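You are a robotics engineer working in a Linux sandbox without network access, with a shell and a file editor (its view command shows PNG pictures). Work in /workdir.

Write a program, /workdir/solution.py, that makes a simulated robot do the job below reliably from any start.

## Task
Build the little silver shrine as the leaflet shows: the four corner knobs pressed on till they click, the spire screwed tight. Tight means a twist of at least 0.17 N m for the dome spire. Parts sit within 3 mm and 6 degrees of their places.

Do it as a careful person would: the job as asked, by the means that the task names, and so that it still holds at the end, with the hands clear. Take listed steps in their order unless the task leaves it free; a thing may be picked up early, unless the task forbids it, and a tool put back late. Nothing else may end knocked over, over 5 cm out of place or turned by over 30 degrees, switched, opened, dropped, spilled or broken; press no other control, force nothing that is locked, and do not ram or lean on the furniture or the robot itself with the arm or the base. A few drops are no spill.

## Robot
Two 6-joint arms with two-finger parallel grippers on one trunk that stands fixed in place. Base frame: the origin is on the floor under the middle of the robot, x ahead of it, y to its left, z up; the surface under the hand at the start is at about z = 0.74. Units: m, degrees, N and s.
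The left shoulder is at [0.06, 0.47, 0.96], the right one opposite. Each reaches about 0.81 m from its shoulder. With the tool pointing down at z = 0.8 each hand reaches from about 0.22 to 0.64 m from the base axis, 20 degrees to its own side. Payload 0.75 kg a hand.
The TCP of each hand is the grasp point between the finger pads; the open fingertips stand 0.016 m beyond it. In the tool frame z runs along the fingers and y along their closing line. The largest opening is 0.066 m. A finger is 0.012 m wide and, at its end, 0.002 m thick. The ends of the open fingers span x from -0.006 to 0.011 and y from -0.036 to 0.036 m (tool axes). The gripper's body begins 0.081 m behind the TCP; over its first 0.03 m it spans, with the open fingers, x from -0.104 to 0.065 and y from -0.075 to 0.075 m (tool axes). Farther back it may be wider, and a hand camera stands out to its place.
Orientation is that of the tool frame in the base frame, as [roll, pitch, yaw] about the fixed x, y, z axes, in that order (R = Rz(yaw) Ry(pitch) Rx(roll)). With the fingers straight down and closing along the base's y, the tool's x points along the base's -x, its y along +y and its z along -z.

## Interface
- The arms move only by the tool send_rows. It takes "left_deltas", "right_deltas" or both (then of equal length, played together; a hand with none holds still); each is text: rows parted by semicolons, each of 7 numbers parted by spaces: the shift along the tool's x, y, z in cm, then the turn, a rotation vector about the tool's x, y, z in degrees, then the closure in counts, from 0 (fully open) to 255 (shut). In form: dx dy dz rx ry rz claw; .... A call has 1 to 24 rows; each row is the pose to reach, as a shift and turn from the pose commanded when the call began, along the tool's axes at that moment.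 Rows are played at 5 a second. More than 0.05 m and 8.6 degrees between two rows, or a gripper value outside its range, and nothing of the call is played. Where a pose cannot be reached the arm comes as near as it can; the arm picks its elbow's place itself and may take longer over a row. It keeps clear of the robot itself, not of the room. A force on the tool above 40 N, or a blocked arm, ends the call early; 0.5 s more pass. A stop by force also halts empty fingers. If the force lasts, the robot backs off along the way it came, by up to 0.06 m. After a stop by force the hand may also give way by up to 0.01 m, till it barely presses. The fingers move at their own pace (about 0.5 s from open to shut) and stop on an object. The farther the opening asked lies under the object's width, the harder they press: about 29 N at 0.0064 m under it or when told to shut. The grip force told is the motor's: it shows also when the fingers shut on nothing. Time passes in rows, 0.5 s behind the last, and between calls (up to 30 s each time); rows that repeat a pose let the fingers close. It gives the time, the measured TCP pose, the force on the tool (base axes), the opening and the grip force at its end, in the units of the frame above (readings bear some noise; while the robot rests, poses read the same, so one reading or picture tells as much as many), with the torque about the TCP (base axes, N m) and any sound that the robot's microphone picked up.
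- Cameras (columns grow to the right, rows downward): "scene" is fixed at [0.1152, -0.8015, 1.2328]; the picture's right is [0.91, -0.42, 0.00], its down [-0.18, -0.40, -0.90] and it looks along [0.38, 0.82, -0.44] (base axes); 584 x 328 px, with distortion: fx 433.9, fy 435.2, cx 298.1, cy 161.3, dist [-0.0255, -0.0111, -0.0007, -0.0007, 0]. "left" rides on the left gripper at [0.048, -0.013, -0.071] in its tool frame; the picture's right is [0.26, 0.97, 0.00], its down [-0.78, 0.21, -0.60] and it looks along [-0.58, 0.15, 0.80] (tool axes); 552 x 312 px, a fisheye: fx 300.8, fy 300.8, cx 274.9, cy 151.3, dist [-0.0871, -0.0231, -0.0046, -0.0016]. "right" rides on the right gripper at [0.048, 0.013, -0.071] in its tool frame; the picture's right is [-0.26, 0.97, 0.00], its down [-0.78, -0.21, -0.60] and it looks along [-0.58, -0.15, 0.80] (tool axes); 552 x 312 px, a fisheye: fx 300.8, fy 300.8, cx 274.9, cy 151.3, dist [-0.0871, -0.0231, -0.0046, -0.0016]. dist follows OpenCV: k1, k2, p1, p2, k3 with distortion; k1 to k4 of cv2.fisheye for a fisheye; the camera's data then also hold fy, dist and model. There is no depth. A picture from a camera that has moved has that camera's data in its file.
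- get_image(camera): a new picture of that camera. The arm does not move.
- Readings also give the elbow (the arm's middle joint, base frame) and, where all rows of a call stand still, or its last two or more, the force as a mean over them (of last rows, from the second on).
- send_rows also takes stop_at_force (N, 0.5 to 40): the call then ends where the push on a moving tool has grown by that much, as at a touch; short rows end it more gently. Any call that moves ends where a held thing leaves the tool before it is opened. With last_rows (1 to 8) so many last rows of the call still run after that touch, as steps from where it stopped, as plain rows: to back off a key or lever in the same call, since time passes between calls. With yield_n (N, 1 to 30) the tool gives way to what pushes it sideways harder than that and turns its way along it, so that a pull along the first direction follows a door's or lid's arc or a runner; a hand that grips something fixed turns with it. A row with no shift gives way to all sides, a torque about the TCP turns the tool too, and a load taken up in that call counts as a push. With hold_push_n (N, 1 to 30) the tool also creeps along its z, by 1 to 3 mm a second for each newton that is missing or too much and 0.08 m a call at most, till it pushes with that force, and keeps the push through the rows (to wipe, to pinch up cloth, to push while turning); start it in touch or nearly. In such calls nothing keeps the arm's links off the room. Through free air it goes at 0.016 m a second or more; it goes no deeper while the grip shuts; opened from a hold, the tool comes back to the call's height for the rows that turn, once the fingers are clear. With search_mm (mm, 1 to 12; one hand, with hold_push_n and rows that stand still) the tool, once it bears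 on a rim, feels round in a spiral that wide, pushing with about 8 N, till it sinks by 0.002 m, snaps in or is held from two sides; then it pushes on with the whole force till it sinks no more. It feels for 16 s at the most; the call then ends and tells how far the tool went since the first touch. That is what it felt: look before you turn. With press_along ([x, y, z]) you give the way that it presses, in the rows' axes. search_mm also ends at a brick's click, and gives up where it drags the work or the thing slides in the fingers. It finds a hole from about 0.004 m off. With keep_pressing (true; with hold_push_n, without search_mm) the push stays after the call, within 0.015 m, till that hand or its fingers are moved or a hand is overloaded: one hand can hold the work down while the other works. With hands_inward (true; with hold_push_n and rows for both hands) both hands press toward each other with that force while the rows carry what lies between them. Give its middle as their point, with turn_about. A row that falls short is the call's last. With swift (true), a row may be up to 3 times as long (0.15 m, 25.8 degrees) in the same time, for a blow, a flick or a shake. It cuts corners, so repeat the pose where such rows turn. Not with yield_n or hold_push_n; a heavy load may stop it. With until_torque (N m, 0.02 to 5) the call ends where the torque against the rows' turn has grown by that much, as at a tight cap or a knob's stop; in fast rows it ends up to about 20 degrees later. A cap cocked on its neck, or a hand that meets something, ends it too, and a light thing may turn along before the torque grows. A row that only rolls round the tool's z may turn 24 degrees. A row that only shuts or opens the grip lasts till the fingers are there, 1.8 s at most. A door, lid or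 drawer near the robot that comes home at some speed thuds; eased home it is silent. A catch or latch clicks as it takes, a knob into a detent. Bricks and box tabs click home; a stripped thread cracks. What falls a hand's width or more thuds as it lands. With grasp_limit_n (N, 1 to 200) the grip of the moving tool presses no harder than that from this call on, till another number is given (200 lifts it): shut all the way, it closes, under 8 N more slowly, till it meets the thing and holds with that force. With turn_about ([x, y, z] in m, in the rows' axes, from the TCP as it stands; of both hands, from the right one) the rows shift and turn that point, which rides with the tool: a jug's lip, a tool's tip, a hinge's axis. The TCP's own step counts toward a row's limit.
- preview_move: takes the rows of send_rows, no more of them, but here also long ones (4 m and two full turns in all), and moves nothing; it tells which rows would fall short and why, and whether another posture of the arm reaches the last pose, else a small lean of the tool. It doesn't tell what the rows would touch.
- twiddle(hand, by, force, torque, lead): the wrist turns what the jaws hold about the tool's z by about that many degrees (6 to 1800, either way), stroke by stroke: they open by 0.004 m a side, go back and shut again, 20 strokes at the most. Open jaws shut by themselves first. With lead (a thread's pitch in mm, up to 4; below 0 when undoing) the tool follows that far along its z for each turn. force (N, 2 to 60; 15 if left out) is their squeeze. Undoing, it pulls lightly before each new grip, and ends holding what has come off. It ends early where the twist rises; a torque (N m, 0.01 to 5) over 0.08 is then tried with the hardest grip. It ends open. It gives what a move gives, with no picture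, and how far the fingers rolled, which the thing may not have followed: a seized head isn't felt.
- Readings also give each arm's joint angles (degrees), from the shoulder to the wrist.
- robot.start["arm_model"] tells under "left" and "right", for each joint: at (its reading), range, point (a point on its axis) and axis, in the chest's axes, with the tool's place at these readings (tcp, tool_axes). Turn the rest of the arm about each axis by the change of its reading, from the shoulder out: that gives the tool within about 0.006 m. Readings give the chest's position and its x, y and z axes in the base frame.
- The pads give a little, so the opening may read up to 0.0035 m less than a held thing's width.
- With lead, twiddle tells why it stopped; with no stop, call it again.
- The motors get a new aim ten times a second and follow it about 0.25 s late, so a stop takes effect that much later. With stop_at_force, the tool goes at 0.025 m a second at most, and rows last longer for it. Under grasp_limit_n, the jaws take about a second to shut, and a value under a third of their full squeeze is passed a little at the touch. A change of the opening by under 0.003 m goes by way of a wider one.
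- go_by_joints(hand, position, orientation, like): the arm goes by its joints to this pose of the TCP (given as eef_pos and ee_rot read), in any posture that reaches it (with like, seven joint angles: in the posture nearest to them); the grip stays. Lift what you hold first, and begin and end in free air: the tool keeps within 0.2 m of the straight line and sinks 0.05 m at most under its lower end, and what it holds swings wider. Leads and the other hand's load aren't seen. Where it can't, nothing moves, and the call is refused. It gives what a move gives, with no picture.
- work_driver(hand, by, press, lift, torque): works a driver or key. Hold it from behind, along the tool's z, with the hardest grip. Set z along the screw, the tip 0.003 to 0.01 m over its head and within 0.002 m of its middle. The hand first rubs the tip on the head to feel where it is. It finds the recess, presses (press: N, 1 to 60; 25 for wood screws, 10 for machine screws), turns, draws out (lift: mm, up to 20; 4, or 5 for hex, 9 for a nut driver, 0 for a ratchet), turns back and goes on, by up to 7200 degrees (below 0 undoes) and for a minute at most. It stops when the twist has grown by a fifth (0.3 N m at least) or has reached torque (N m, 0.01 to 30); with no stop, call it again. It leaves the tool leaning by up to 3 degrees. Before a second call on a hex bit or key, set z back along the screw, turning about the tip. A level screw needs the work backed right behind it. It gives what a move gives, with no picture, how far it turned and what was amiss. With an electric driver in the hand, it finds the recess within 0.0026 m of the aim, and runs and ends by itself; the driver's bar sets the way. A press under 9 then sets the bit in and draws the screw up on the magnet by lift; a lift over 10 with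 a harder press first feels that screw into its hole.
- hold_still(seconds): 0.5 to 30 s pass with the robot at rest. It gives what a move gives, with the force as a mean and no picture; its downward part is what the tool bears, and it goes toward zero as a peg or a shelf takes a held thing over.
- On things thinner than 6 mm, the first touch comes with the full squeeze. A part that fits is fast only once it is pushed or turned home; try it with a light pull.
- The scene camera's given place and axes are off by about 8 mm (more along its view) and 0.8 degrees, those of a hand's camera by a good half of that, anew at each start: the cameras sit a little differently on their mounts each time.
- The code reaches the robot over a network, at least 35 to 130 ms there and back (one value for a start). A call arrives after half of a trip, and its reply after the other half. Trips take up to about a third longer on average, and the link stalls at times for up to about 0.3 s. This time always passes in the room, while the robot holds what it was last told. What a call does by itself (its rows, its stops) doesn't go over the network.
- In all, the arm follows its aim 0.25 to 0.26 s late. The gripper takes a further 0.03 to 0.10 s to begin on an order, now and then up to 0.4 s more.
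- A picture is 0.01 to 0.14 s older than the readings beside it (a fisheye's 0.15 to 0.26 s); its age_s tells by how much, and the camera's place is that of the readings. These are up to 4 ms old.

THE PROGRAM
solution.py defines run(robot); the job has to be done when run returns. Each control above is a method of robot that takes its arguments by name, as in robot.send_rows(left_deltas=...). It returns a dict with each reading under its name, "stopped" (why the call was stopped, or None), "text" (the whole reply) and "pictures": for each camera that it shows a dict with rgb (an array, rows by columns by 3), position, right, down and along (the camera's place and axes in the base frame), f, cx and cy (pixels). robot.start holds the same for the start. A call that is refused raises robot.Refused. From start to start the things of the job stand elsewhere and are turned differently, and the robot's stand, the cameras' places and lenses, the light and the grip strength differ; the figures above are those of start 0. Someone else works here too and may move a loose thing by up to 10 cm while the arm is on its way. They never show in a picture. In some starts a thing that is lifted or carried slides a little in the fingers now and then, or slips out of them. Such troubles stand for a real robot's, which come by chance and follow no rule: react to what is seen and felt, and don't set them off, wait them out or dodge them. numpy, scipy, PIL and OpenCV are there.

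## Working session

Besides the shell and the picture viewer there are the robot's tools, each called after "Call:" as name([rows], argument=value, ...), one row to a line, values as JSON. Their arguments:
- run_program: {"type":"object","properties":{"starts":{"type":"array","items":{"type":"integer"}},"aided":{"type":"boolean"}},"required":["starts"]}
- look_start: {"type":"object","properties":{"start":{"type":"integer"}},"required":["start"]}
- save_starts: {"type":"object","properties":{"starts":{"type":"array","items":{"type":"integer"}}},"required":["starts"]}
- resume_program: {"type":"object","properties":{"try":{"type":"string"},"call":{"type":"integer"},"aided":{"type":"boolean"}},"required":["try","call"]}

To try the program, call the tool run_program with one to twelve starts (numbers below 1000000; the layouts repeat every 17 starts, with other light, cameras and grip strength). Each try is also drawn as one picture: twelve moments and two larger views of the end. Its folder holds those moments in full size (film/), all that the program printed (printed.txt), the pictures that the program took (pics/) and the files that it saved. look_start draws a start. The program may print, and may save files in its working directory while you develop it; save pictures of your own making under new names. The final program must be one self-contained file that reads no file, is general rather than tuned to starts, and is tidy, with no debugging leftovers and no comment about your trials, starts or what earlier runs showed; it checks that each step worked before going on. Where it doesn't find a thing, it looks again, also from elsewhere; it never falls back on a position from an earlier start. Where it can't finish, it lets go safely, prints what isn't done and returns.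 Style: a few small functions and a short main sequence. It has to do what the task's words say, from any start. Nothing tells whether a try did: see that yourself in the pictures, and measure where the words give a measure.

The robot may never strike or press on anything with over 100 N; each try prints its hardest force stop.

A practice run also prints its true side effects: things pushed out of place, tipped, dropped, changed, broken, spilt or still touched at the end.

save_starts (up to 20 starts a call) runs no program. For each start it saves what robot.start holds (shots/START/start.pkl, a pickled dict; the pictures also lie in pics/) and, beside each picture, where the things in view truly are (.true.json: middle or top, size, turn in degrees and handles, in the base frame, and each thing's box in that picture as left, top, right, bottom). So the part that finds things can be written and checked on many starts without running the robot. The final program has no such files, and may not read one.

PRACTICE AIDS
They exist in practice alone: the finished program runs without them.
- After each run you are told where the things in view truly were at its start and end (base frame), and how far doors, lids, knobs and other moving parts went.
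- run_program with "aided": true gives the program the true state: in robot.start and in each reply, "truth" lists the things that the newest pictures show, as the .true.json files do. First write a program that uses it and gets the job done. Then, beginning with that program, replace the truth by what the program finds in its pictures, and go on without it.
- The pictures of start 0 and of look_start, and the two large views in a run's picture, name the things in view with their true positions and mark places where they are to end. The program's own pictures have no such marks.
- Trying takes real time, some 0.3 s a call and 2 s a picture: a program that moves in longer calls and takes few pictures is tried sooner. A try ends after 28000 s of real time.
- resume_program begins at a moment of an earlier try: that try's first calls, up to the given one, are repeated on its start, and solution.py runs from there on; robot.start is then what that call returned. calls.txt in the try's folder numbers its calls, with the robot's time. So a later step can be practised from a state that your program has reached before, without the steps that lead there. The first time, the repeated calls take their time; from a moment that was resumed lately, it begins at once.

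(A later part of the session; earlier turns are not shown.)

```bash
cd /workdir && ls -la && wc -l src/*.py
```

```text
total 1140
drwxr-xr-x  9 agent agent   4096 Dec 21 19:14 .
drwxr-xr-x 22 root  root    4096 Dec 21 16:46 ..
-rw-r--r--  1 agent agent 409674 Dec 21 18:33 body.pkl
-rw-r--r--  1 agent agent    386 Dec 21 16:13 build.py
-rw-r--r--  1 agent agent   4047 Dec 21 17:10 bundle.py
-rw-r--r--  1 agent agent   1113 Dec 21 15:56 cam0.py
-rw-r--r--  1 agent agent    932 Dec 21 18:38 d1.py
-rw-r--r--  1 agent agent    384 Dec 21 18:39 d2.py
-rw-r--r--  1 agent agent   1246 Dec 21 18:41 d3.py
-rw-r--r--  1 agent agent    976 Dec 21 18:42 d4.py
-rw-r--r--  1 agent agent    338 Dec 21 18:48 d5.py
-rw-r--r--  1 agent agent   1338 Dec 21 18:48 d6.py
-rw-r--r--  1 agent agent    460 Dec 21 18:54 d7.py
-rw-r--r--  1 agent agent   1020 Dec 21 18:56 d8.py
-rw-r--r--  1 agent agent   2679 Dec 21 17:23 dev.py
-rw-r--r--  1 agent agent  16146 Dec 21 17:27 dev.txt
-rw-r--r--  1 agent agent   2184 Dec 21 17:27 dry.py
-rw-r--r--  1 agent agent   1585 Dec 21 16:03 e1.py
-rw-r--r--  1 agent agent    931 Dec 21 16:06 e2.py
-rw-r--r--  1 agent agent    928 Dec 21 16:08 e3.py
-rw-r--r--  1 agent agent    720 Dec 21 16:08 e4.py
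-rw-r--r--  1 agent agent   1198 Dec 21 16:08 e5.py
-rw-r--r--  1 agent agent   1605 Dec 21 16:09 e6.py
-rw-r--r--  1 agent agent    424 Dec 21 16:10 e7.py
-rw-r--r--  1 agent agent    764 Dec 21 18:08 f1.py
-rw-r--r--  1 agent agent    841 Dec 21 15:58 finger.pkl
-rw-r--r--  1 agent agent   7732 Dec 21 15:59 fit0.py
-rw-r--r--  1 agent agent   1719 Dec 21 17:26 hook.py
-rw-r--r--  1 agent agent   1894 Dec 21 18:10 k1.py
-rw-r--r--  1 agent agent    759 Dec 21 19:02 k10.py
-rw-r--r--  1 agent agent    940 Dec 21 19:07 k11.py
-rw-r--r--  1 agent agent    909 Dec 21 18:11 k2.py
-rw-r--r--  1 agent agent   1319 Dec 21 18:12 k3.py
-rw-r--r--  1 agent agent   1184 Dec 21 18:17 k4.py
-rw-r--r--  1 agent agent    903 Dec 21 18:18 k5.py
-rw-r--r--  1 agent agent    896 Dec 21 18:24 k6.py
-rw-r--r--  1 agent agent    496 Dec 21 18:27 k7.py
-rw-r--r--  1 agent agent    790 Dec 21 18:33 k8.py
-rw-r--r--  1 agent agent   1232 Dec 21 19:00 k9.py
-rw-r--r--  1 agent agent  51558 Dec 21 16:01 kin19.pkl
-rw-r--r--  1 agent agent  51558 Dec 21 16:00 kin3.pkl
-rw-r--r--  1 agent agent  51557 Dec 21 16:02 kin38.pkl
-rw-r--r--  1 agent agent  51558 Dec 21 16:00 kin57.pkl
-rw-r--r--  1 agent agent  51558 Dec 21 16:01 kin76.pkl
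-rw-r--r--  1 agent agent  51557 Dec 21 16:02 kin95.pkl
-rw-r--r--  1 agent agent  46266 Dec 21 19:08 lib.py
-rw-r--r--  1 agent agent   1599 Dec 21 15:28 lib0.py
-rw-r--r--  1 agent agent   4381 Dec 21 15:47 lib1.py
-rw-r--r--  1 agent agent   2502 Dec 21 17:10 m_all.py
-rw-r--r--  1 agent agent   3038 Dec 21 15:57 m_finger.py
-rw-r--r--  1 agent agent   1306 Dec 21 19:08 m_holder.py
-rw-r--r--  1 agent agent    455 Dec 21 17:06 m_knob.py
-rw-r--r--  1 agent agent   2385 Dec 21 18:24 m_pl2.py
-rw-r--r--  1 agent agent   1978 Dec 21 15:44 m_plinth.py
-rw-r--r--  1 agent agent    554 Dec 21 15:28 mont.py
drwxr-xr-x  2 agent agent   4096 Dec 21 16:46 pics
drwxr-xr-x 31 agent agent   4096 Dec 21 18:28 runs
-rw-r--r--  1 agent agent   1065 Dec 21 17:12 s1.py
-rw-r--r--  1 agent agent    481 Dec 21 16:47 sh.py
drwxr-xr-x 19 agent agent   4096 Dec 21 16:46 shots
-rw-r--r--  1 agent agent    765 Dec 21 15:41 show.py
-rw-r--r--  1 agent agent  39266 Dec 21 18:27 solution.py
drwxr-xr-x  2 agent agent   4096 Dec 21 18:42 src
drwxr-xr-x  2 agent agent   4096 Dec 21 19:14 src_ctx4
drwxr-xr-x  3 agent agent   4096 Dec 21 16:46 start0
-rw-r--r--  1 agent agent    761 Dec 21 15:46 t1.py
-rw-r--r--  1 agent agent    578 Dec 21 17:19 t10.py
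-rw-r--r--  1 agent agent   2777 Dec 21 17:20 t11.py
-rw-r--r--  1 agent agent    602 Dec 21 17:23 t12.py
-rw-r--r--  1 agent agent   1534 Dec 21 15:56 t2.py
-rw-r--r--  1 agent agent    933 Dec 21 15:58 t3.py
-rw-r--r--  1 agent agent   1457 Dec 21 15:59 t4.py
-rw-r--r--  1 agent agent    558 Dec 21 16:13 t5.py
-rw-r--r--  1 agent agent   1260 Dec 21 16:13 t6.py
-rw-r--r--  1 agent agent    853 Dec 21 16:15 t7.py
-rw-r--r--  1 agent agent   2765 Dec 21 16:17 t8.py
-rw-r--r--  1 agent agent    570 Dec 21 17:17 t9.py
-rw-r--r--  1 agent agent    635 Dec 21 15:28 tab.py
drwxr-xr-x  2 agent agent   4096 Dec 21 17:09 v
-rw-r--r--  1 agent agent   1168 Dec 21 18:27 x_body.py
-rw-r--r--  1 agent agent   4773 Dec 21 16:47 x_data.py
-rw-r--r--  1 agent agent  12475 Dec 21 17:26 x_exp1.py
-rw-r--r--  1 agent agent    946 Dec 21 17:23 x_truth.py
   86 src/a_geometry.py
   81 src/b_shapes.py
  191 src/c_vision.py
  213 src/d_arm.py
   95 src/e_parts.py
   47 src/f_calibration.py
   96 src/g_bench.py
  202 src/h_planning.py
  139 src/i_recognition.py
 1150 total
```

```bash
cd /workdir && cat src/a_geometry.py src/b_shapes.py
```

```text
"""Builds the little silver shrine with two arms, guided by the hand cameras."""
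from collections import namedtuple

import cv2
import numpy as np
from scipy.optimize import least_squares
from scipy.spatial import ConvexHull, cKDTree
from scipy.spatial.transform import Rotation

MM = 1e-3
DEG = np.pi / 180
X, Y, Z = np.eye(3)
TRAY_TOP = 0.752
TABLE_TOP = 0.740


class Trouble(Exception):
    """A step did not work."""


# ---------------------------------------------------------------- geometry
# A pose is a 4 x 4 matrix. Lengths are in m, except in the parts' drawings (mm).

def turn(vector):
    pose = np.eye(4)
    pose[:3, :3] = cv2.Rodrigues(np.asarray(vector, float))[0]
    return pose


def shift(vector):
    pose = np.eye(4)
    pose[:3, 3] = vector
    return pose


def turn_of(pose):
    return Rotation.from_matrix(pose[:3, :3]).as_rotvec()


def inverse(pose):
    return np.linalg.inv(pose)


def apply(pose, points):
    return points @ pose[:3, :3].T + pose[:3, 3]


def length(vectors):
    return np.linalg.norm(vectors, axis=-1)


def unit(vectors):
    return vectors / (length(vectors)[..., None] + 1e-12)


def nudge(pose, step):
    """The pose shifted by step[:3] and turned about its origin by step[3:]."""
    moved = turn(step[3:]) @ pose
    moved[:3, 3] = pose[:3, 3] + step[:3]
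    return moved


def step_to(start, goal):
    """The step that nudges start onto goal."""
    return np.r_[goal[:3, 3] - start[:3, 3], turn_of(goal @ inverse(start))]


def pointing_down(yaw, lean=0.0, toward=0.0):
    """A tool orientation whose fingertips lean out in the compass direction toward."""
    axis = np.array([np.sin(toward), -np.cos(toward), 0])
    return turn(lean * axis) @ turn(yaw * Z) @ turn(np.pi * Y)



def righted(pose, share=0.0):
    """The pose turned about its origin till only that share of its z axis's tilt is left."""
    axis = np.cross(pose[:3, 2], np.sign(pose[2, 2]) * Z)
    return nudge(pose, np.r_[0, 0, 0, (1 - share) * np.arcsin(min(1, length(axis))) * unit(axis)])


def slack(*spreads, about=None, pose=None):
    """How far a pose may be off: three shifts (mm) and three turns (degrees), the turns about a point if one is given."""
    lever = np.eye(6)
    if about is not None:
        lever[:3, 3:] = np.cross(np.eye(3), pose[:3, 3] - about)
    return lever @ np.diag((np.array(spreads) * np.repeat([MM, DEG], 3)) ** 2) @ lever.T

# ------------------------------------------------------------------ shapes

def ring(radius, z, x=0, y=0, corners=24):
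    angles = np.arange(corners) * 2 * np.pi / corners
    return np.c_[x + radius * np.cos(angles), y + radius * np.sin(angles), np.full(corners, z)]


def rectangle(half_x, half_y, z, x=0, y=0):
    return np.array([[-1, -1, 0], [1, -1, 0], [1, 1, 0], [-1, 1, 0]]) * [half_x, half_y, 0] + [x, y, z]


def block(half_x, half_y, low, high, x=0, y=0):
    return np.vstack([rectangle(half_x, half_y, z, x, y) for z in (low, high)])


def lathe(*profile, x=0, y=0):
    return np.vstack([ring(radius, z, x, y) for radius, z in profile])


def plate(half_thickness, *profile):
    return np.array([[side * half, face * half_thickness, z]
                     for half, z in profile for side in (-1, 1) for face in (-1, 1)])


def hull_edges(points):
    """The edges of a convex solid, each with the normals of its two faces."""
    hull = ConvexHull(points)
    normals = hull.equations[:, :3]
    for face, corners in enumerate(hull.simplices):
        for corner, other in enumerate(hull.neighbors[face]):
            if other > face and normals[face] @ normals[other] < 0.99999:
                yield *points[np.delete(corners, corner)], normals[face], normals[other]


class Shape:
    """Convex solids, and marks on their top faces, sampled along their edges."""

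    def __init__(self, colour, solids, marks=(), spacing=1.5, creases=False):
        self.colour, self.spacing, self.creases = colour, spacing, creases
        self.solids = [np.asarray(points, float) * MM for points in solids]
        self.planes = [np.unique(ConvexHull(points).equations.round(6), axis=0) for points in self.solids]
        edges = [(*edge, False) for points in self.solids for edge in hull_edges(points)]
        edges += [(a * MM, b * MM, Z, Z, True) for loop in marks for a, b in zip(loop, np.roll(loop, 1, 0))]
        samples = []
        for a, b, first, second, mark in edges:
            span = length(b - a) / (spacing * MM)
            count = max(1, round(span))
            for share in (np.arange(count) + 0.5) / count:
                sharp = mark or (creases and first @ second < 0.85)
                samples.append((a + share * (b - a), unit(b - a), first, second, sharp, span / count))
        self.points, self.along, self.first, self.second, self.sharp, self.weight = map(np.array, zip(*samples))
        self.cloud = self.points[np.unique((self.points / (3 * MM)).round(), axis=0, return_index=True)[1]]

    def gap(self, points):
        """How far, at least, each point is from the shape; below zero, it is inside."""
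        return np.min([(points @ planes[:, :3].T + planes[:, 3]).max(1) for planes in self.planes], 0)

    def crossing(self, eye, points):
        """Which sight lines meet the shape before their point, and which behind it."""
        before, behind = np.zeros((2, len(points)), bool)
        for planes in self.planes:
            height = points @ planes[:, :3].T + planes[:, 3] + 0.1 * MM
            slope = (eye - points) @ planes[:, :3].T + 1e-15
            reach = -height / slope
            enter = np.where(slope < 0, reach, -np.inf).max(1)
            leave = np.where(slope > 0, reach, 1).min(1)
            before |= np.maximum(enter, 0) < leave
            behind |= enter < np.minimum(leave, 0)
        return before, behind

    def edges_seen(self, eye):
        """The samples that show as edges from the eye, and which of them are outline."""
        sight = eye - self.points
        first, second = (sight * self.first).sum(1) > 0, (sight * self.second).sum(1) > 0
        index = np.flatnonzero((first != second) | (self.sharp & first))
        hidden, backed = self.crossing(eye, self.points[index])
        outline = (first != second)[index] & ~backed
        keep = ~hidden & (outline | self.sharp[index] | self.creases)
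        return index[keep], outline[keep]
```

```bash
cd /workdir && cat src/c_vision.py
```

```text
# ------------------------------------------------------------------ vision

def nominal_mount(sign):
    """A hand camera's pose in its tool's frame."""
    axes = np.array([[-0.2565 * sign, 0.9665, 0], [-0.7758, -0.2058 * sign, -0.5965], [-0.5765, -0.153 * sign, 0.8026]])
    pose = shift([0.048, 0.013 * sign, -0.071])
    pose[:3, :3] = Rotation.from_matrix(axes.T).as_matrix()
    return pose


# Sections of a finger in the tool's frame (mm): z, lowest x, highest x, and y from the pad's plane, inner and outer.
FINGER = np.array([[16, -1.8, 8.1, 0.1, 1.9], [-32, -19.2, 17.6, 4.9, 23], [-62, -30, 28, 5, 42]])


def finger_corners(opening, side, sections=FINGER):
    return np.array([[x * MM, side * (opening / 2 + y * MM), z * MM]
                     for z, *rest in sections for x in rest[:2] for y in rest[2:]])


def ramp(values, start, end):
    return np.clip((values - start) / (end - start), 0, 1).astype(np.float32)


def sample(image, pixels):
    flat = pixels.reshape(len(pixels), -1, 2).astype(np.float32)
    values = cv2.remap(image, flat, None, cv2.INTER_LINEAR, borderMode=cv2.BORDER_REPLICATE)
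    return values.reshape(pixels.shape[:-1] + image.shape[2:])


class Picture:
    """A hand camera's picture, with where it was taken and what its pixels are made of."""

    def __init__(self, data, arm):
        self.arm, self.q, self.opening = arm, arm.q, arm.opening
        self.focal = np.array([data["f"], data["fy"]])
        self.centre = np.array([data["cx"], data["cy"]])
        self.distortion = np.r_[data["dist"][::-1], 1]
        self.rgb = np.asarray(data["rgb"], np.float32)
        self.size = np.array(self.rgb.shape[1::-1])
        self.free = self.beside_fingers()
        self.made_of = self.materials()

    @property
    def pose(self):
        return self.arm.true_pose(self.q) @ self.arm.mount

    def project(self, points):
        """The pixels of points given in the camera's frame."""
        radius = length(points[..., :2]) + 1e-12
        angle = np.minimum(np.arctan2(radius, points[..., 2]), 1.25)
        scale = angle * np.polyval(self.distortion, angle ** 2) / radius
        return points[..., :2] * scale[..., None] * self.focal + self.centre

    def rays(self, pixels):
        """The sight lines of pixels, in the camera's frame."""
        plane = (pixels - self.centre) / self.focal
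        angles = np.linspace(0, 1.25, 200)
        angle = np.interp(length(plane), angles * np.polyval(self.distortion, angles ** 2), angles)[..., None]
        return np.concatenate([np.sin(angle) * unit(plane), np.cos(angle)], -1)

    def finger_pixels(self, sections):
        covered = np.zeros(self.rgb.shape[:2], np.uint8)
        for side in (-1, 1):
            for pair in zip(sections, sections[1:]):
                corners = apply(inverse(self.arm.mount), finger_corners(self.opening, side, pair))
                hull = cv2.convexHull((corners[:, :2] / corners[:, 2:].clip(0.004)).astype(np.float32))[:, 0]
                loop = np.vstack([np.linspace(a, b, 12) for a, b in zip(hull, np.roll(hull, -1, 0))])
                cv2.fillPoly(covered, [self.project(np.c_[loop, np.ones(len(loop))]).round().astype(np.int32)], 1)
        return covered

    def beside_fingers(self):
        """One where the picture shows the room, zero on the fingers and around the lens's circle."""
        free = 1 - cv2.dilate(self.finger_pixels(FINGER), np.ones((7, 7), np.uint8))
        free &= cv2.circle(np.zeros_like(free), self.centre.round().astype(int).tolist(), 268, 1, -1)
        return cv2.copyMakeBorder(free[3:-3, 3:-3], 3, 3, 3, 3, cv2.BORDER_CONSTANT).astype(np.float32)

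    def materials(self):
        """How much each pixel looks like each material, with the grey fingers as white balance."""
        smooth = cv2.GaussianBlur(self.rgb, (0, 0), 0.7)
        logs = np.log(smooth + 6)
        warm, yellow, bright = logs[..., 0] - logs[..., 1], logs[..., 1] - logs[..., 2], smooth.max(2)
        fingers = (self.finger_pixels(FINGER[:2]) > 0) & (bright < 80) & (warm > -0.1)
        if fingers.sum() > 500:
            warm, yellow = warm - np.median(warm[fingers]), yellow - np.median(yellow[fingers])
        gold = ramp(yellow, 0.36, 0.62) * ramp(warm, -0.16, -0.04)
        tint = warm + 0.5 * yellow
        grey = np.maximum(ramp(tint, -0.19, -0.11) * ramp(tint, 0.24, 0.14), ramp(smooth.min(2), 205, 230))
        return {"gold": np.maximum(gold, ramp(warm, 0.42, 0.6)), "silver": grey * ramp(bright, 35, 60),
                "wood": ramp(tint, 0.05, 0.2) * (1 - gold), "felt": ramp(warm, -0.2, -0.3), "dark": ramp(bright, 95, 60)}


class Trace:
    """The edges that a shape at a pose should show in a picture."""

    def __init__(self, picture, camera, shape, pose, screens=(), masked=True):
        self.picture, self.shape, self.view = picture, shape, inverse(camera)
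        index, self.outline = shape.edges_seen(apply(inverse(pose), camera[:3, 3]))
        self.points = apply(pose, shape.points[index])
        self.pixels = self.project(self.points)
        along = self.project(self.points + 0.1 * MM * shape.along[index] @ pose[:3, :3].T) - self.pixels
        outward = self.project(self.points + 0.1 * MM * (shape.first + shape.second)[index] @ pose[:3, :3].T)
        self.normals = unit(along[:, ::-1] * [1, -1])
        self.normals *= np.where(((outward - self.pixels) * self.normals).sum(1) < 0, -1, 1)[:, None]
        self.weight = np.minimum(length(along) * 10 * shape.spacing * shape.weight[index] / 3, 1)
        self.whole = self.weight.sum() + 1e-9
        if len(index):
            inside = ((self.pixels > 3) & (self.pixels < picture.size - 4)).all(1)
            self.weight *= inside * (sample(picture.free, self.pixels) if masked else 1)
        for screen, place in screens:
            self.weight *= ~screen.crossing(apply(inverse(place), camera[:3, 3]), apply(inverse(place), self.points))[0]
        keep = self.weight > 0
        self.points, self.pixels, self.normals, self.outline, self.weight = (
            values[keep] for values in (self.points, self.pixels, self.normals, self.outline, self.weight))

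    def project(self, points):
        return self.picture.project(apply(self.view, points))

    def matches(self, spread):
        """How far out along each normal the picture has the edge (pixels), and how clear it is."""
        steps = np.arange(-np.ceil(2.5 * spread) - 3, np.ceil(2.5 * spread) + 3.1, 0.5)
        line = self.pixels[:, None] + steps[:, None] * self.normals[:, None]
        across = self.normals[:, None, ::-1] * [1, -1]
        colours = sum(sample(self.picture.rgb, line + side * across) for side in (-1, 0, 1)) / 3
        material = sample(self.picture.made_of[self.shape.colour], line)
        slope = length(colours[:, 6:-4] - colours[:, 4:-6])
        inner, outer = material[:, :-10], material[:, 10:]
        fitting = np.where(self.outline[:, None], (0.15 + inner) * (1.3 - outer) / 1.5, 0.5)
        fitting *= np.where(self.outline[:, None] & (self.shape.colour == "gold"), inner > outer + 0.2, 1)
        clearness = (slope ** 2 / (slope ** 2 + 10 ** 2) * fitting)[:, 1:-1]
        peak = (slope[:, 1:-1] >= slope[:, :-2]) & (slope[:, 1:-1] > slope[:, 2:])
        score = peak * clearness * slope[:, 1:-1] ** 0.3 * np.exp(-0.5 * (steps[6:-6] / spread) ** 2)
        rows, best = np.arange(len(score)), score.argmax(1)
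        before, top, after = (slope[rows, best + k] for k in range(3))
        offset = steps[6 + best] + 0.25 * (before - after) / np.minimum(before - 2 * top + after, -1e-6)
        return offset, np.minimum(2 * clearness[rows, best], 1) * (score[rows, best] > 0)

    def best_shift(self, reach):
        """The sideways step (pixels) at which the outline best parts the material from the rest."""
        every = np.flatnonzero(self.outline)[::1 + self.outline.sum() // 120]
        if len(every) < 4:
            return np.zeros(2), 0
        steps = np.linspace(-reach, reach, 2 * min(int(reach / 1.5) + 1, 16) + 1)
        shifts = np.stack(np.meshgrid(steps, steps), -1).reshape(-1, 2)
        gap = max(2, steps[1] - steps[0])
        material = cv2.GaussianBlur(self.picture.made_of[self.shape.colour], (0, 0), gap / 2)
        places = self.pixels[every] + shifts[:, None]
        contrast = sample(material, places - gap * self.normals[every]) - sample(material, places + gap * self.normals[every])
        scores = (contrast * sample(self.picture.free, places)) @ self.weight[every] / self.weight[every].sum()
        best = np.argmax(scores - 0.05 * (length(shifts) / reach) ** 2)
        return shifts[best], scores[best]

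    def jacobian(self, origin):
        """How the edges move along their normals as the shape is nudged."""
        motions = [step[:3] + np.cross(step[3:], self.points - origin) for step in np.eye(6)]
        return np.stack([((self.project(self.points + 1e-5 * motion) - self.pixels) * self.normals).sum(1) / 1e-5
                         for motion in motions], 1)


class Fit:
    """A pose that lays a shape's edges on a picture's.

    slack is how far the pose may be from the guess, by the six parts of a step; reach is how many
    pixels aside the shape is sought first. score is the share of edges found, seen the share in view.
    """

    def __init__(self, picture, shape, guess, slack, reach=0, camera=None, spreads=(4, 3, 2, 1.3, 1.1), **options):
        camera = picture.pose if camera is None else camera
        prior = np.diag(np.asarray(slack, float) ** -2) if np.ndim(slack) == 1 else np.linalg.inv(slack)
        self.pose, self.score, self.seen, self.information = guess, 0, 0, prior
        for count, spread in enumerate(((reach,) if reach else ()) + tuple(spreads)):
            trace = Trace(picture, camera, shape, self.pose, **options)
            if len(trace.points) < 6:
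                self.score = self.seen = 0
                return
            if reach and count == 0:
                offset, clearness, spread = trace.normals @ trace.best_shift(reach)[0], 1, 3
            else:
                offset, clearness = trace.matches(spread)
            jacobian, pull = trace.jacobian(self.pose[:3, 3]), prior @ step_to(self.pose, guess)
            step = np.zeros(6)
            for again in range(4):
                miss = offset - jacobian @ step
                outlier = (miss / (0.6 * spread)) ** 2 * (again > 0)
                weighted = jacobian.T * (trace.weight * clearness / (1 + outlier) ** 2 / spread ** 2)
                self.information = weighted @ jacobian + prior
                step = np.linalg.solve(self.information, weighted @ offset + pull)
            self.pose = nudge(self.pose, step)
        self.score = trace.weight @ (clearness * (abs(miss) < 0.9)) / trace.weight.sum()
        self.seen = trace.weight.sum() / trace.whole
```

```bash
cd /workdir && cat src/d_arm.py src/e_parts.py
```

```text
# -------------------------------------------------------------------- arms

UPPER_ARM, ELBOW_OFFSET, FOREARM, HAND = 0.3059, 11.31 * DEG, 0.300, 0.1997
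JOINT_RANGE = np.array([[-165, -100, 34, -165, 12, -168], [165, 67, 152, 165, 122, 168]]) * DEG
JOINT_STIFFNESS = np.array([200, 200, 200, 40, 40, 40])
SHOULDER, ROLL = np.eye(6)[[1, 5]]
FULL_OPENING = 0.0661


class Arm:
    """One arm. Its poses are true ones: the readings put right by the joints' offsets.

    While it holds a part (load), hold is the part's pose in the tool's frame.
    """

    def __init__(self, robot, side):
        self.robot, self.side = robot, side
        self.sign = 1 if side == "right" else -1
        self.shoulder = np.add(robot.start["arm_model"][side]["point"][1], robot.start["chest position"])
        self.offsets = 1.0 * DEG * SHOULDER
        self.base_error = np.zeros(3)
        self.mount = nominal_mount(self.sign)
        self.claw, self.sounds = 0, ""
        self.aim = self.load = self.hold = self.grasp = None
        self.note(robot.start)

    def forward(self, q):
        elbow = UPPER_ARM * np.array([np.sin(q[1] + ELBOW_OFFSET), 0, np.cos(q[1] + ELBOW_OFFSET)])
        return (shift(self.shoulder) @ turn(q[0] * Z) @ shift(elbow) @ turn((q[1] + q[2]) * Y)
                @ shift(FOREARM * Z) @ turn(q[3] * Z) @ turn(q[4] * Y) @ turn(q[5] * Z) @ shift(HAND * Z))

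    def backward(self, pose):
        wrist = pose[:3, 3] - HAND * pose[:3, 2] - self.shoulder
        cosine = (wrist @ wrist - UPPER_ARM ** 2 - FOREARM ** 2) / (2 * UPPER_ARM * FOREARM)
        bend = np.arccos(np.clip(cosine, -1, 1))
        swing = np.arctan2(wrist[1], wrist[0])
        upper = (np.arctan2(length(wrist[:2]), wrist[2])
                 - np.arctan2(FOREARM * np.sin(bend), UPPER_ARM + FOREARM * np.cos(bend)))
        rest = (turn(swing * Z) @ turn((upper + bend) * Y)).T @ pose
        return np.array([swing, upper - ELBOW_OFFSET, bend + ELBOW_OFFSET, np.arctan2(rest[1, 2], rest[0, 2]),
                         np.arccos(np.clip(rest[2, 2], -1, 1)), np.arctan2(rest[2, 1], -rest[2, 0])])

    def true_pose(self, q):
        return shift(self.base_error) @ self.forward(q + self.offsets)

    def joints_for(self, pose):
        return self.backward(shift(-self.base_error) @ pose) - self.offsets

    @property
    def tool(self):
        return self.true_pose(self.q)

    def jacobian(self, q, point=0 * Z):
        """How a point of the tool moves with each joint."""
        places = np.array([apply(self.true_pose(q + 1e-4 * step), point) for step in np.eye(7, 6)])
        return (places[:6] - places[6]).T / 1e-4

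    def room(self, pose):
        """How far the nearest joint is from its limit at this pose; below zero, it is out of reach."""
        q = self.joints_for(pose)
        return min((q - JOINT_RANGE[0]).min(), (JOINT_RANGE[1] - q).min())

    def within_reach(self, pose):
        """The pose drawn toward the shoulder, or from it, as far as the arm needs."""
        inward = unit((self.shoulder - pose[:3, 3]) * [1, 1, 0])
        steps = sorted(np.arange(-0.1, 0.2, 0.005), key=abs)
        return max((shift(inward * step) @ pose for step in steps), key=lambda drawn: min(self.room(drawn), 0))

    def distance(self, points):
        return length(points[..., :2] - self.shoulder[:2])

    def bearing(self, point):
        """The compass direction from the shoulder to a point."""
        return np.arctan2(point[1] - self.shoulder[1], point[0] - self.shoulder[0])

    def viewing(self, point, orientation, distance):
        """The tool's pose from which the point shows at that distance, just above the fingertips."""
        sight = self.mount[:3, 3] + distance * unit(np.array([-0.42, -0.11 * self.sign, 0.9]))
        return shift(point) @ orientation @ shift(-sight)

    def bands(self, q):
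        """How far each joint sags past its aim, and how far friction lets it rest on either side of that."""
        lever = -self.jacobian(q)[2]
        shoulder = 0.35 + 3.4 * lever[1] - 1.9 * lever[2]
        return (np.array([0, shoulder, 0.38, 2.3 * lever[3], 2.3 * lever[4], 0]) * DEG,
                np.array([0.1, 0.82 * shoulder, 0.38, 0.15, 0.2, 0.15]) * DEG)

    def note(self, reply):
        pose = shift(reply[self.side + "_eef_pos"])
        pose[:3, :3] = Rotation.from_euler("xyz", reply[self.side + "_ee_rot"], degrees=True).as_matrix()
        self.q = self.backward(pose)
        self.opening = reply[self.side + "_gripper_width"]
        self.sounds += f" {reply.get('heard') or ''}"
        if self.load:
            self.load.pose = self.tool @ self.hold
        return reply

    def take_aim(self):
        """Gives the motors an absolute aim, as rows count from an aim that a stop leaves unknown."""
        aim = self.leaning(0)
        pose = self.forward(aim)
        angles = Rotation.from_matrix(pose[:3, :3]).as_euler("xyz", degrees=True)
        self.note(self.robot.go_by_joints(hand=self.side, position=pose[:3, 3].tolist(), orientation=angles.tolist()))
        self.aim = aim

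    def send(self, aims, **options):
        """Plays motor aims as rows, and tells why the call was stopped, if it was."""
        if self.aim is None:
            self.take_aim()
        origin = inverse(self.forward(self.aim))
        steps = [origin @ self.forward(q) for q in aims]
        rows = [" ".join(f"{value:.4f}" for value in (*step[:3, 3] * 100, *turn_of(step) / DEG)) for step in steps]
        text = ";".join(f"{row} {self.claw}" for row in rows)
        reply = self.note(self.robot.send_rows(**{self.side + "_deltas": text}, **options))
        stopped = reply["stopped"] or ("out of reach" if "out of reach" in reply["text"] else None)
        self.aim = None if stopped else aims[-1]
        return stopped

    def play(self, aims):
        for first in range(0, len(aims), 24):
            stopped = self.send(aims[first:first + 24])
            if stopped:
                raise Trouble(f"the {self.side} arm was stopped: {stopped}")

    def follow(self, path, steady=True):
        """Moves through joint angles, aiming beyond them by what sag and friction hold back.

        With steady, the shoulder and the elbow are left in the middle of their friction, where they do not creep.
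        """
        if self.aim is None:
            self.take_aim()
        aims, lag = [self.aim], self.q - self.aim
        for before, q in zip([self.q] + path, path):
            way, (sag, friction) = np.sign(q - before), self.bands(q)
            needed = sag - way * friction
            short = (way * (lag - needed) > 0) | (abs(q - self.q) > 1.5 * DEG)
            lag = np.where((abs(q - before) > 0.03 * DEG) & short, needed, lag)
            step = step_to(self.forward(aims[-1]), self.forward(q - lag))
            pieces = int(max(length(step[:3]) / 0.046, length(step[3:]) / (8 * DEG))) + 1
            aims += list(np.linspace(aims[-1], q - lag, pieces + 1)[1:])
        lag[1:3] = sag[1:3]
        self.play(aims[1:] + aims[-1:] + [aims[-1], path[-1] - lag] * steady)

    def through(self, poses):
        """Joint angles, a row apart, that lead from pose to pose."""
        path = [self.q]
        for q in map(self.joints_for, poses):
            tools = [self.forward(angles) for angles in np.linspace(path[-1], q, 9)]
            steps = np.array([step_to(a, b) for a, b in zip(tools, tools[1:])])
            count = 8 * max(length(steps[:, :3]).max() / 0.04, length(steps[:, 3:]).max() / (7.5 * DEG))
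            path += list(np.linspace(path[-1], q, int(count + 0.99) + 1)[1:])
        return path[1:] or [q]

    def slide(self, *goals, pace=0.012, steady=True):
        """Goes from pose to pose on straight lines, by pace a row."""
        path = []
        for start, goal in zip((self.tool,) + goals, goals):
            step = step_to(start, goal)
            count = int(max(length(step[:3]) / pace, length(step[3:]) / (6 * DEG))) + 1
            path += [self.joints_for(nudge(start, step * k / count)) for k in range(1, count + 1)]
        self.follow(path, steady)

    def line_up(self, goal, point, tolerance):
        """Turns the wrist till the shoulder alone can lower a point of the tool onto its place at the goal."""
        def miss(change):
            tool = self.true_pose(self.q + np.r_[0, change[0], 0, change[1:]])
            return np.r_[(apply(tool, point) - apply(goal, point)) / (0.2 * MM),
                         turn_of(tool @ inverse(goal)) / [2 * DEG, 2 * DEG, 0.4 * DEG]]

        for _ in range(8):
            change = np.r_[0, 0, 0, least_squares(miss, np.zeros(4)).x[1:]]
            effect = abs(change) * np.maximum(length(self.jacobian(self.q, point).T), 0.04)
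            if effect.max() < tolerance:
                break
            self.follow([self.q + change * (effect > 0.7 * tolerance)], steady=False)

    def dip(self, height, point):
        """Lowers a point of the tool to a height by the shoulder alone, so that a touch moves no other joint."""
        drop = apply(self.tool, point)[2] - height
        if drop > 0.5 * MM:
            angles = np.linspace(0, drop / -self.jacobian(self.q, point)[2, 1], int(drop / (3 * MM)) + 2)[1:]
            self.follow([self.q + angle * SHOULDER for angle in angles], steady=False)

    def leaning(self, force, point=0 * Z):
        """The aim at which a point of the tool presses down with about this force, and no joint is driven aside."""
        sag, friction = self.bands(self.q)
        torque = -force * self.jacobian(self.q, point)[2]
        return self.q - sag + torque / JOINT_STIFFNESS + (force > 0) * friction * SHOULDER

    def lean(self, force, point=0 * Z, rows=3):
        aim = self.leaning(force, point)
        self.play(list(np.linspace(aim if self.aim is None else self.aim, aim, rows)[1:]) + [aim])

    def stir(self, point, radius):
        """Presses a point of the tool down lightly and urges it round a circle by the wrist."""
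        aim, wrist = self.leaning(3.5, point), np.linalg.pinv(self.jacobian(self.q, point)[:2, 3:5])
        circle = [wrist @ (radius * np.array([np.cos(angle), np.sin(angle)])) for angle in np.arange(11) * 40 * DEG]
        self.play([aim + np.r_[0, 0, 0, turns, 0] for turns in circle] + [aim])

    def preset(self, opening):
        """Sets the opening that the fingers take during the next move."""
        self.claw = int(np.clip(round(255 * (1 - opening / FULL_OPENING)), 0, 255))

    def set_opening(self, opening):
        if self.aim is None:
            self.take_aim()
        self.preset(opening)
        self.play([self.aim] * 3)

    def look(self):
        return Picture(self.robot.get_image(camera=self.side)["pictures"][self.side], self)


# ------------------------------------------------------------------- parts
# Each part's frame stands on the middle of its foot. The plinth's steps are at its -y side.

class Kind:
    """A kind of part (mm and degrees).

    places: where it goes on the plinth (x, y, z, yaw), and depth: how far it goes in or over there.
    waist: the height of its bulk. grip: the pads' height on it and its width there.
    lean: how far the hand may lean while fitting it. lying: the tilt at which it lies when tipped over.
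    """

    def __init__(self, name, shape, places=(), depth=0, waist=0, grip=(0, 0), lean=31, lying=0, round=True, holder=None):
        self.name, self.shape, self.round, self.holder = name, shape, round, holder
        self.places = [shift(np.array(place[:3]) * MM) @ turn(place[3] * DEG * Z) for place in places]
        self.depth, self.waist, self.grip_height, self.width = np.array([depth, waist, *grip]) * MM
        self.lean, self.lying = lean * DEG, lying * DEG
        self.low, self.high = shape.points.min(0), shape.points.max(0)
        self.flat = self.high[1] < 3 * MM
        self.showing = shape.solids[1:] if holder else shape.solids


def slot_holder(half):
    marks = [rectangle(half + 0.8, 2.45, 13), rectangle(half + 7, 8.5, 13)]
    return Kind("slot holder", Shape("wood", [block(half + 7, 8.5, 0, 13)], marks), round=False)


CORNERS = [(x, y) for y in (37, -37) for x in (-47, 47)]
RING_HOLDER = Kind("ring holder", Shape("wood", [lathe((13, 0), (13, 13))], [ring(6, 13), ring(13, 13)]))

PLINTH = Kind("plinth", Shape(
    "silver",
    [block(70, 60, 0, 7), block(60, 50, 7, 21), block(66, 56, 21, 24.5), block(21.9, 14, 0, 9.3, y=-64),
     block(21.9, 8.4, 9.3, 17.5, y=-58.4), lathe((2.85, 24.5), (2.85, 33.8), y=-4), block(23.3, 5, 24.5, 38, y=40)]
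    + [block(5.1, 16.3, 24.5, 38, x=x) for x in (-50, 50)]
    + [lathe((10.3, 24.5), (10.3, 38), x=x, y=y) for x, y in CORNERS],
    [rectangle(20.8, 2.45, 38, y=40)] + [rectangle(2.45, 13.8, 38, x=x) for x in (-50, 50)]
    + [ring(6, 38, x, y) for x, y in CORNERS], spacing=2.5, creases=True),
    [(0, 0, 0, 0)], waist=15, round=False)

CENTRE_PIN = Kind("centre pin", Shape("silver", [lathe((2.85, 0), (2.85, 9.3))]), [(0, -4, 24.5, 0)], grip=(8.5, 5.7))

SEAT = Kind("lotus seat", Shape(
    "gold", [lathe((20.6, 0), (20.6, 3.5), (17.5, 6)), lathe((17.5, 6), (21.2, 15), (21.2, 17.9), (17.4, 19.2))],
    [ring(17.4, 19.2)], spacing=2),
    [(0, -4, 24.5, 0)], depth=9.3, waist=10, grip=(12, 41.5), lean=43)

PANEL = Kind("arched panel", Shape(
    "gold", [plate(1.8, (20, 0), (20, 13)), plate(1.8, (29, 13), (29, 53.7), (22.3, 71.7), (0, 87))], spacing=2),
    [(0, 40, 25, 0)], depth=13, waist=35, grip=(52, 3.6), lean=54, round=False, holder=slot_holder(20))

RAILING = Kind("side railing", Shape(
    "gold", [plate(1.7, (13, 0), (13, 13)), plate(1.7, (22, 13), (22, 36), (0, 45.3))]),
    [(x, 0, 25, 90) for x in (-50, 50)], depth=13, waist=25, grip=(27, 3.4), lean=54, round=False, holder=slot_holder(13))

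PILLAR = Kind("pillar", Shape(
    "silver", [lathe((5.1, 0), (5.1, 13)), lathe((9.7, 13), (9.7, 15.1), (7.4, 17.1)), lathe((7.4, 15), (7.4, 90.4)),
               lathe((7.4, 90.4), (9.9, 94.5), (9.9, 99)), lathe((3, 99), (3, 111.2), (1.2, 114.1))], [ring(9.9, 99)]),
    [(x, y, 25, 0) for x, y in CORNERS], depth=13, waist=60, grip=(76, 15.5), holder=RING_HOLDER)

ROOF = Kind("roof", Shape(
    "silver", [block(66.4, 56.3, 0, 4.6), lathe((25.3, 4.6), (25.3, 20)), lathe((2.9, 20), (2.9, 69))],
    [ring(4.1, 4.6, x, y) for x, y in CORNERS] + [ring(25.3, 20)], spacing=2.5),
    [(0, 0, 124, 0)], depth=15, waist=4, grip=(14.5, 51), round=False)

KNOB = Kind("corner knob", Shape(
    "gold", [lathe((8.1, 0), (8.1, 11.2), (4.7, 15.1)), lathe((4.7, 15.1), (6.2, 18.5), (1.1, 27))], spacing=1),
    [(x, y, 129, 0) for x, y in CORNERS], depth=10, waist=9, grip=(10, 16), lean=24, lying=86)

DOME = Kind("dome", Shape(
    "silver", [lathe((24.5, 0), (28.7, 6.3), (28.4, 17.7), (21.6, 27), (11.8, 35)), lathe((11.8, 35), (11.3, 38.1))],
    [ring(11.3, 38.1), ring(3.6, 38.1)], spacing=2),
    [(0, 0, 144, 0)], depth=49, waist=14, grip=(11, 57))

SPIRE = Kind("spire", Shape(
    "gold", [lathe((12.8, 0), (12.8, 12.9), (6.6, 14.9)), lathe((6.6, 14.9), (10.9, 24.5), (1, 50.1))]),
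    [(0, 0, 186, 0)], depth=7, waist=14, grip=(10, 25), lying=98)

LEAFLET = [SEAT, PANEL, RAILING, PILLAR, ROOF, KNOB, DOME, SPIRE]
LARGEST_FIRST = [PLINTH, ROOF, PILLAR, DOME, PANEL, SEAT, RAILING, SPIRE, KNOB]


class Part:
    """One part where it is believed to be. Once it is built in, place is its pose on the plinth."""

    def __init__(self, kind, pose, place=None):
        self.kind, self.pose, self.place = kind, pose, place

    @property
    def at(self):
        return self.pose[:3, 3]

    def cloud(self):
        return apply(self.pose, self.kind.shape.cloud)
```

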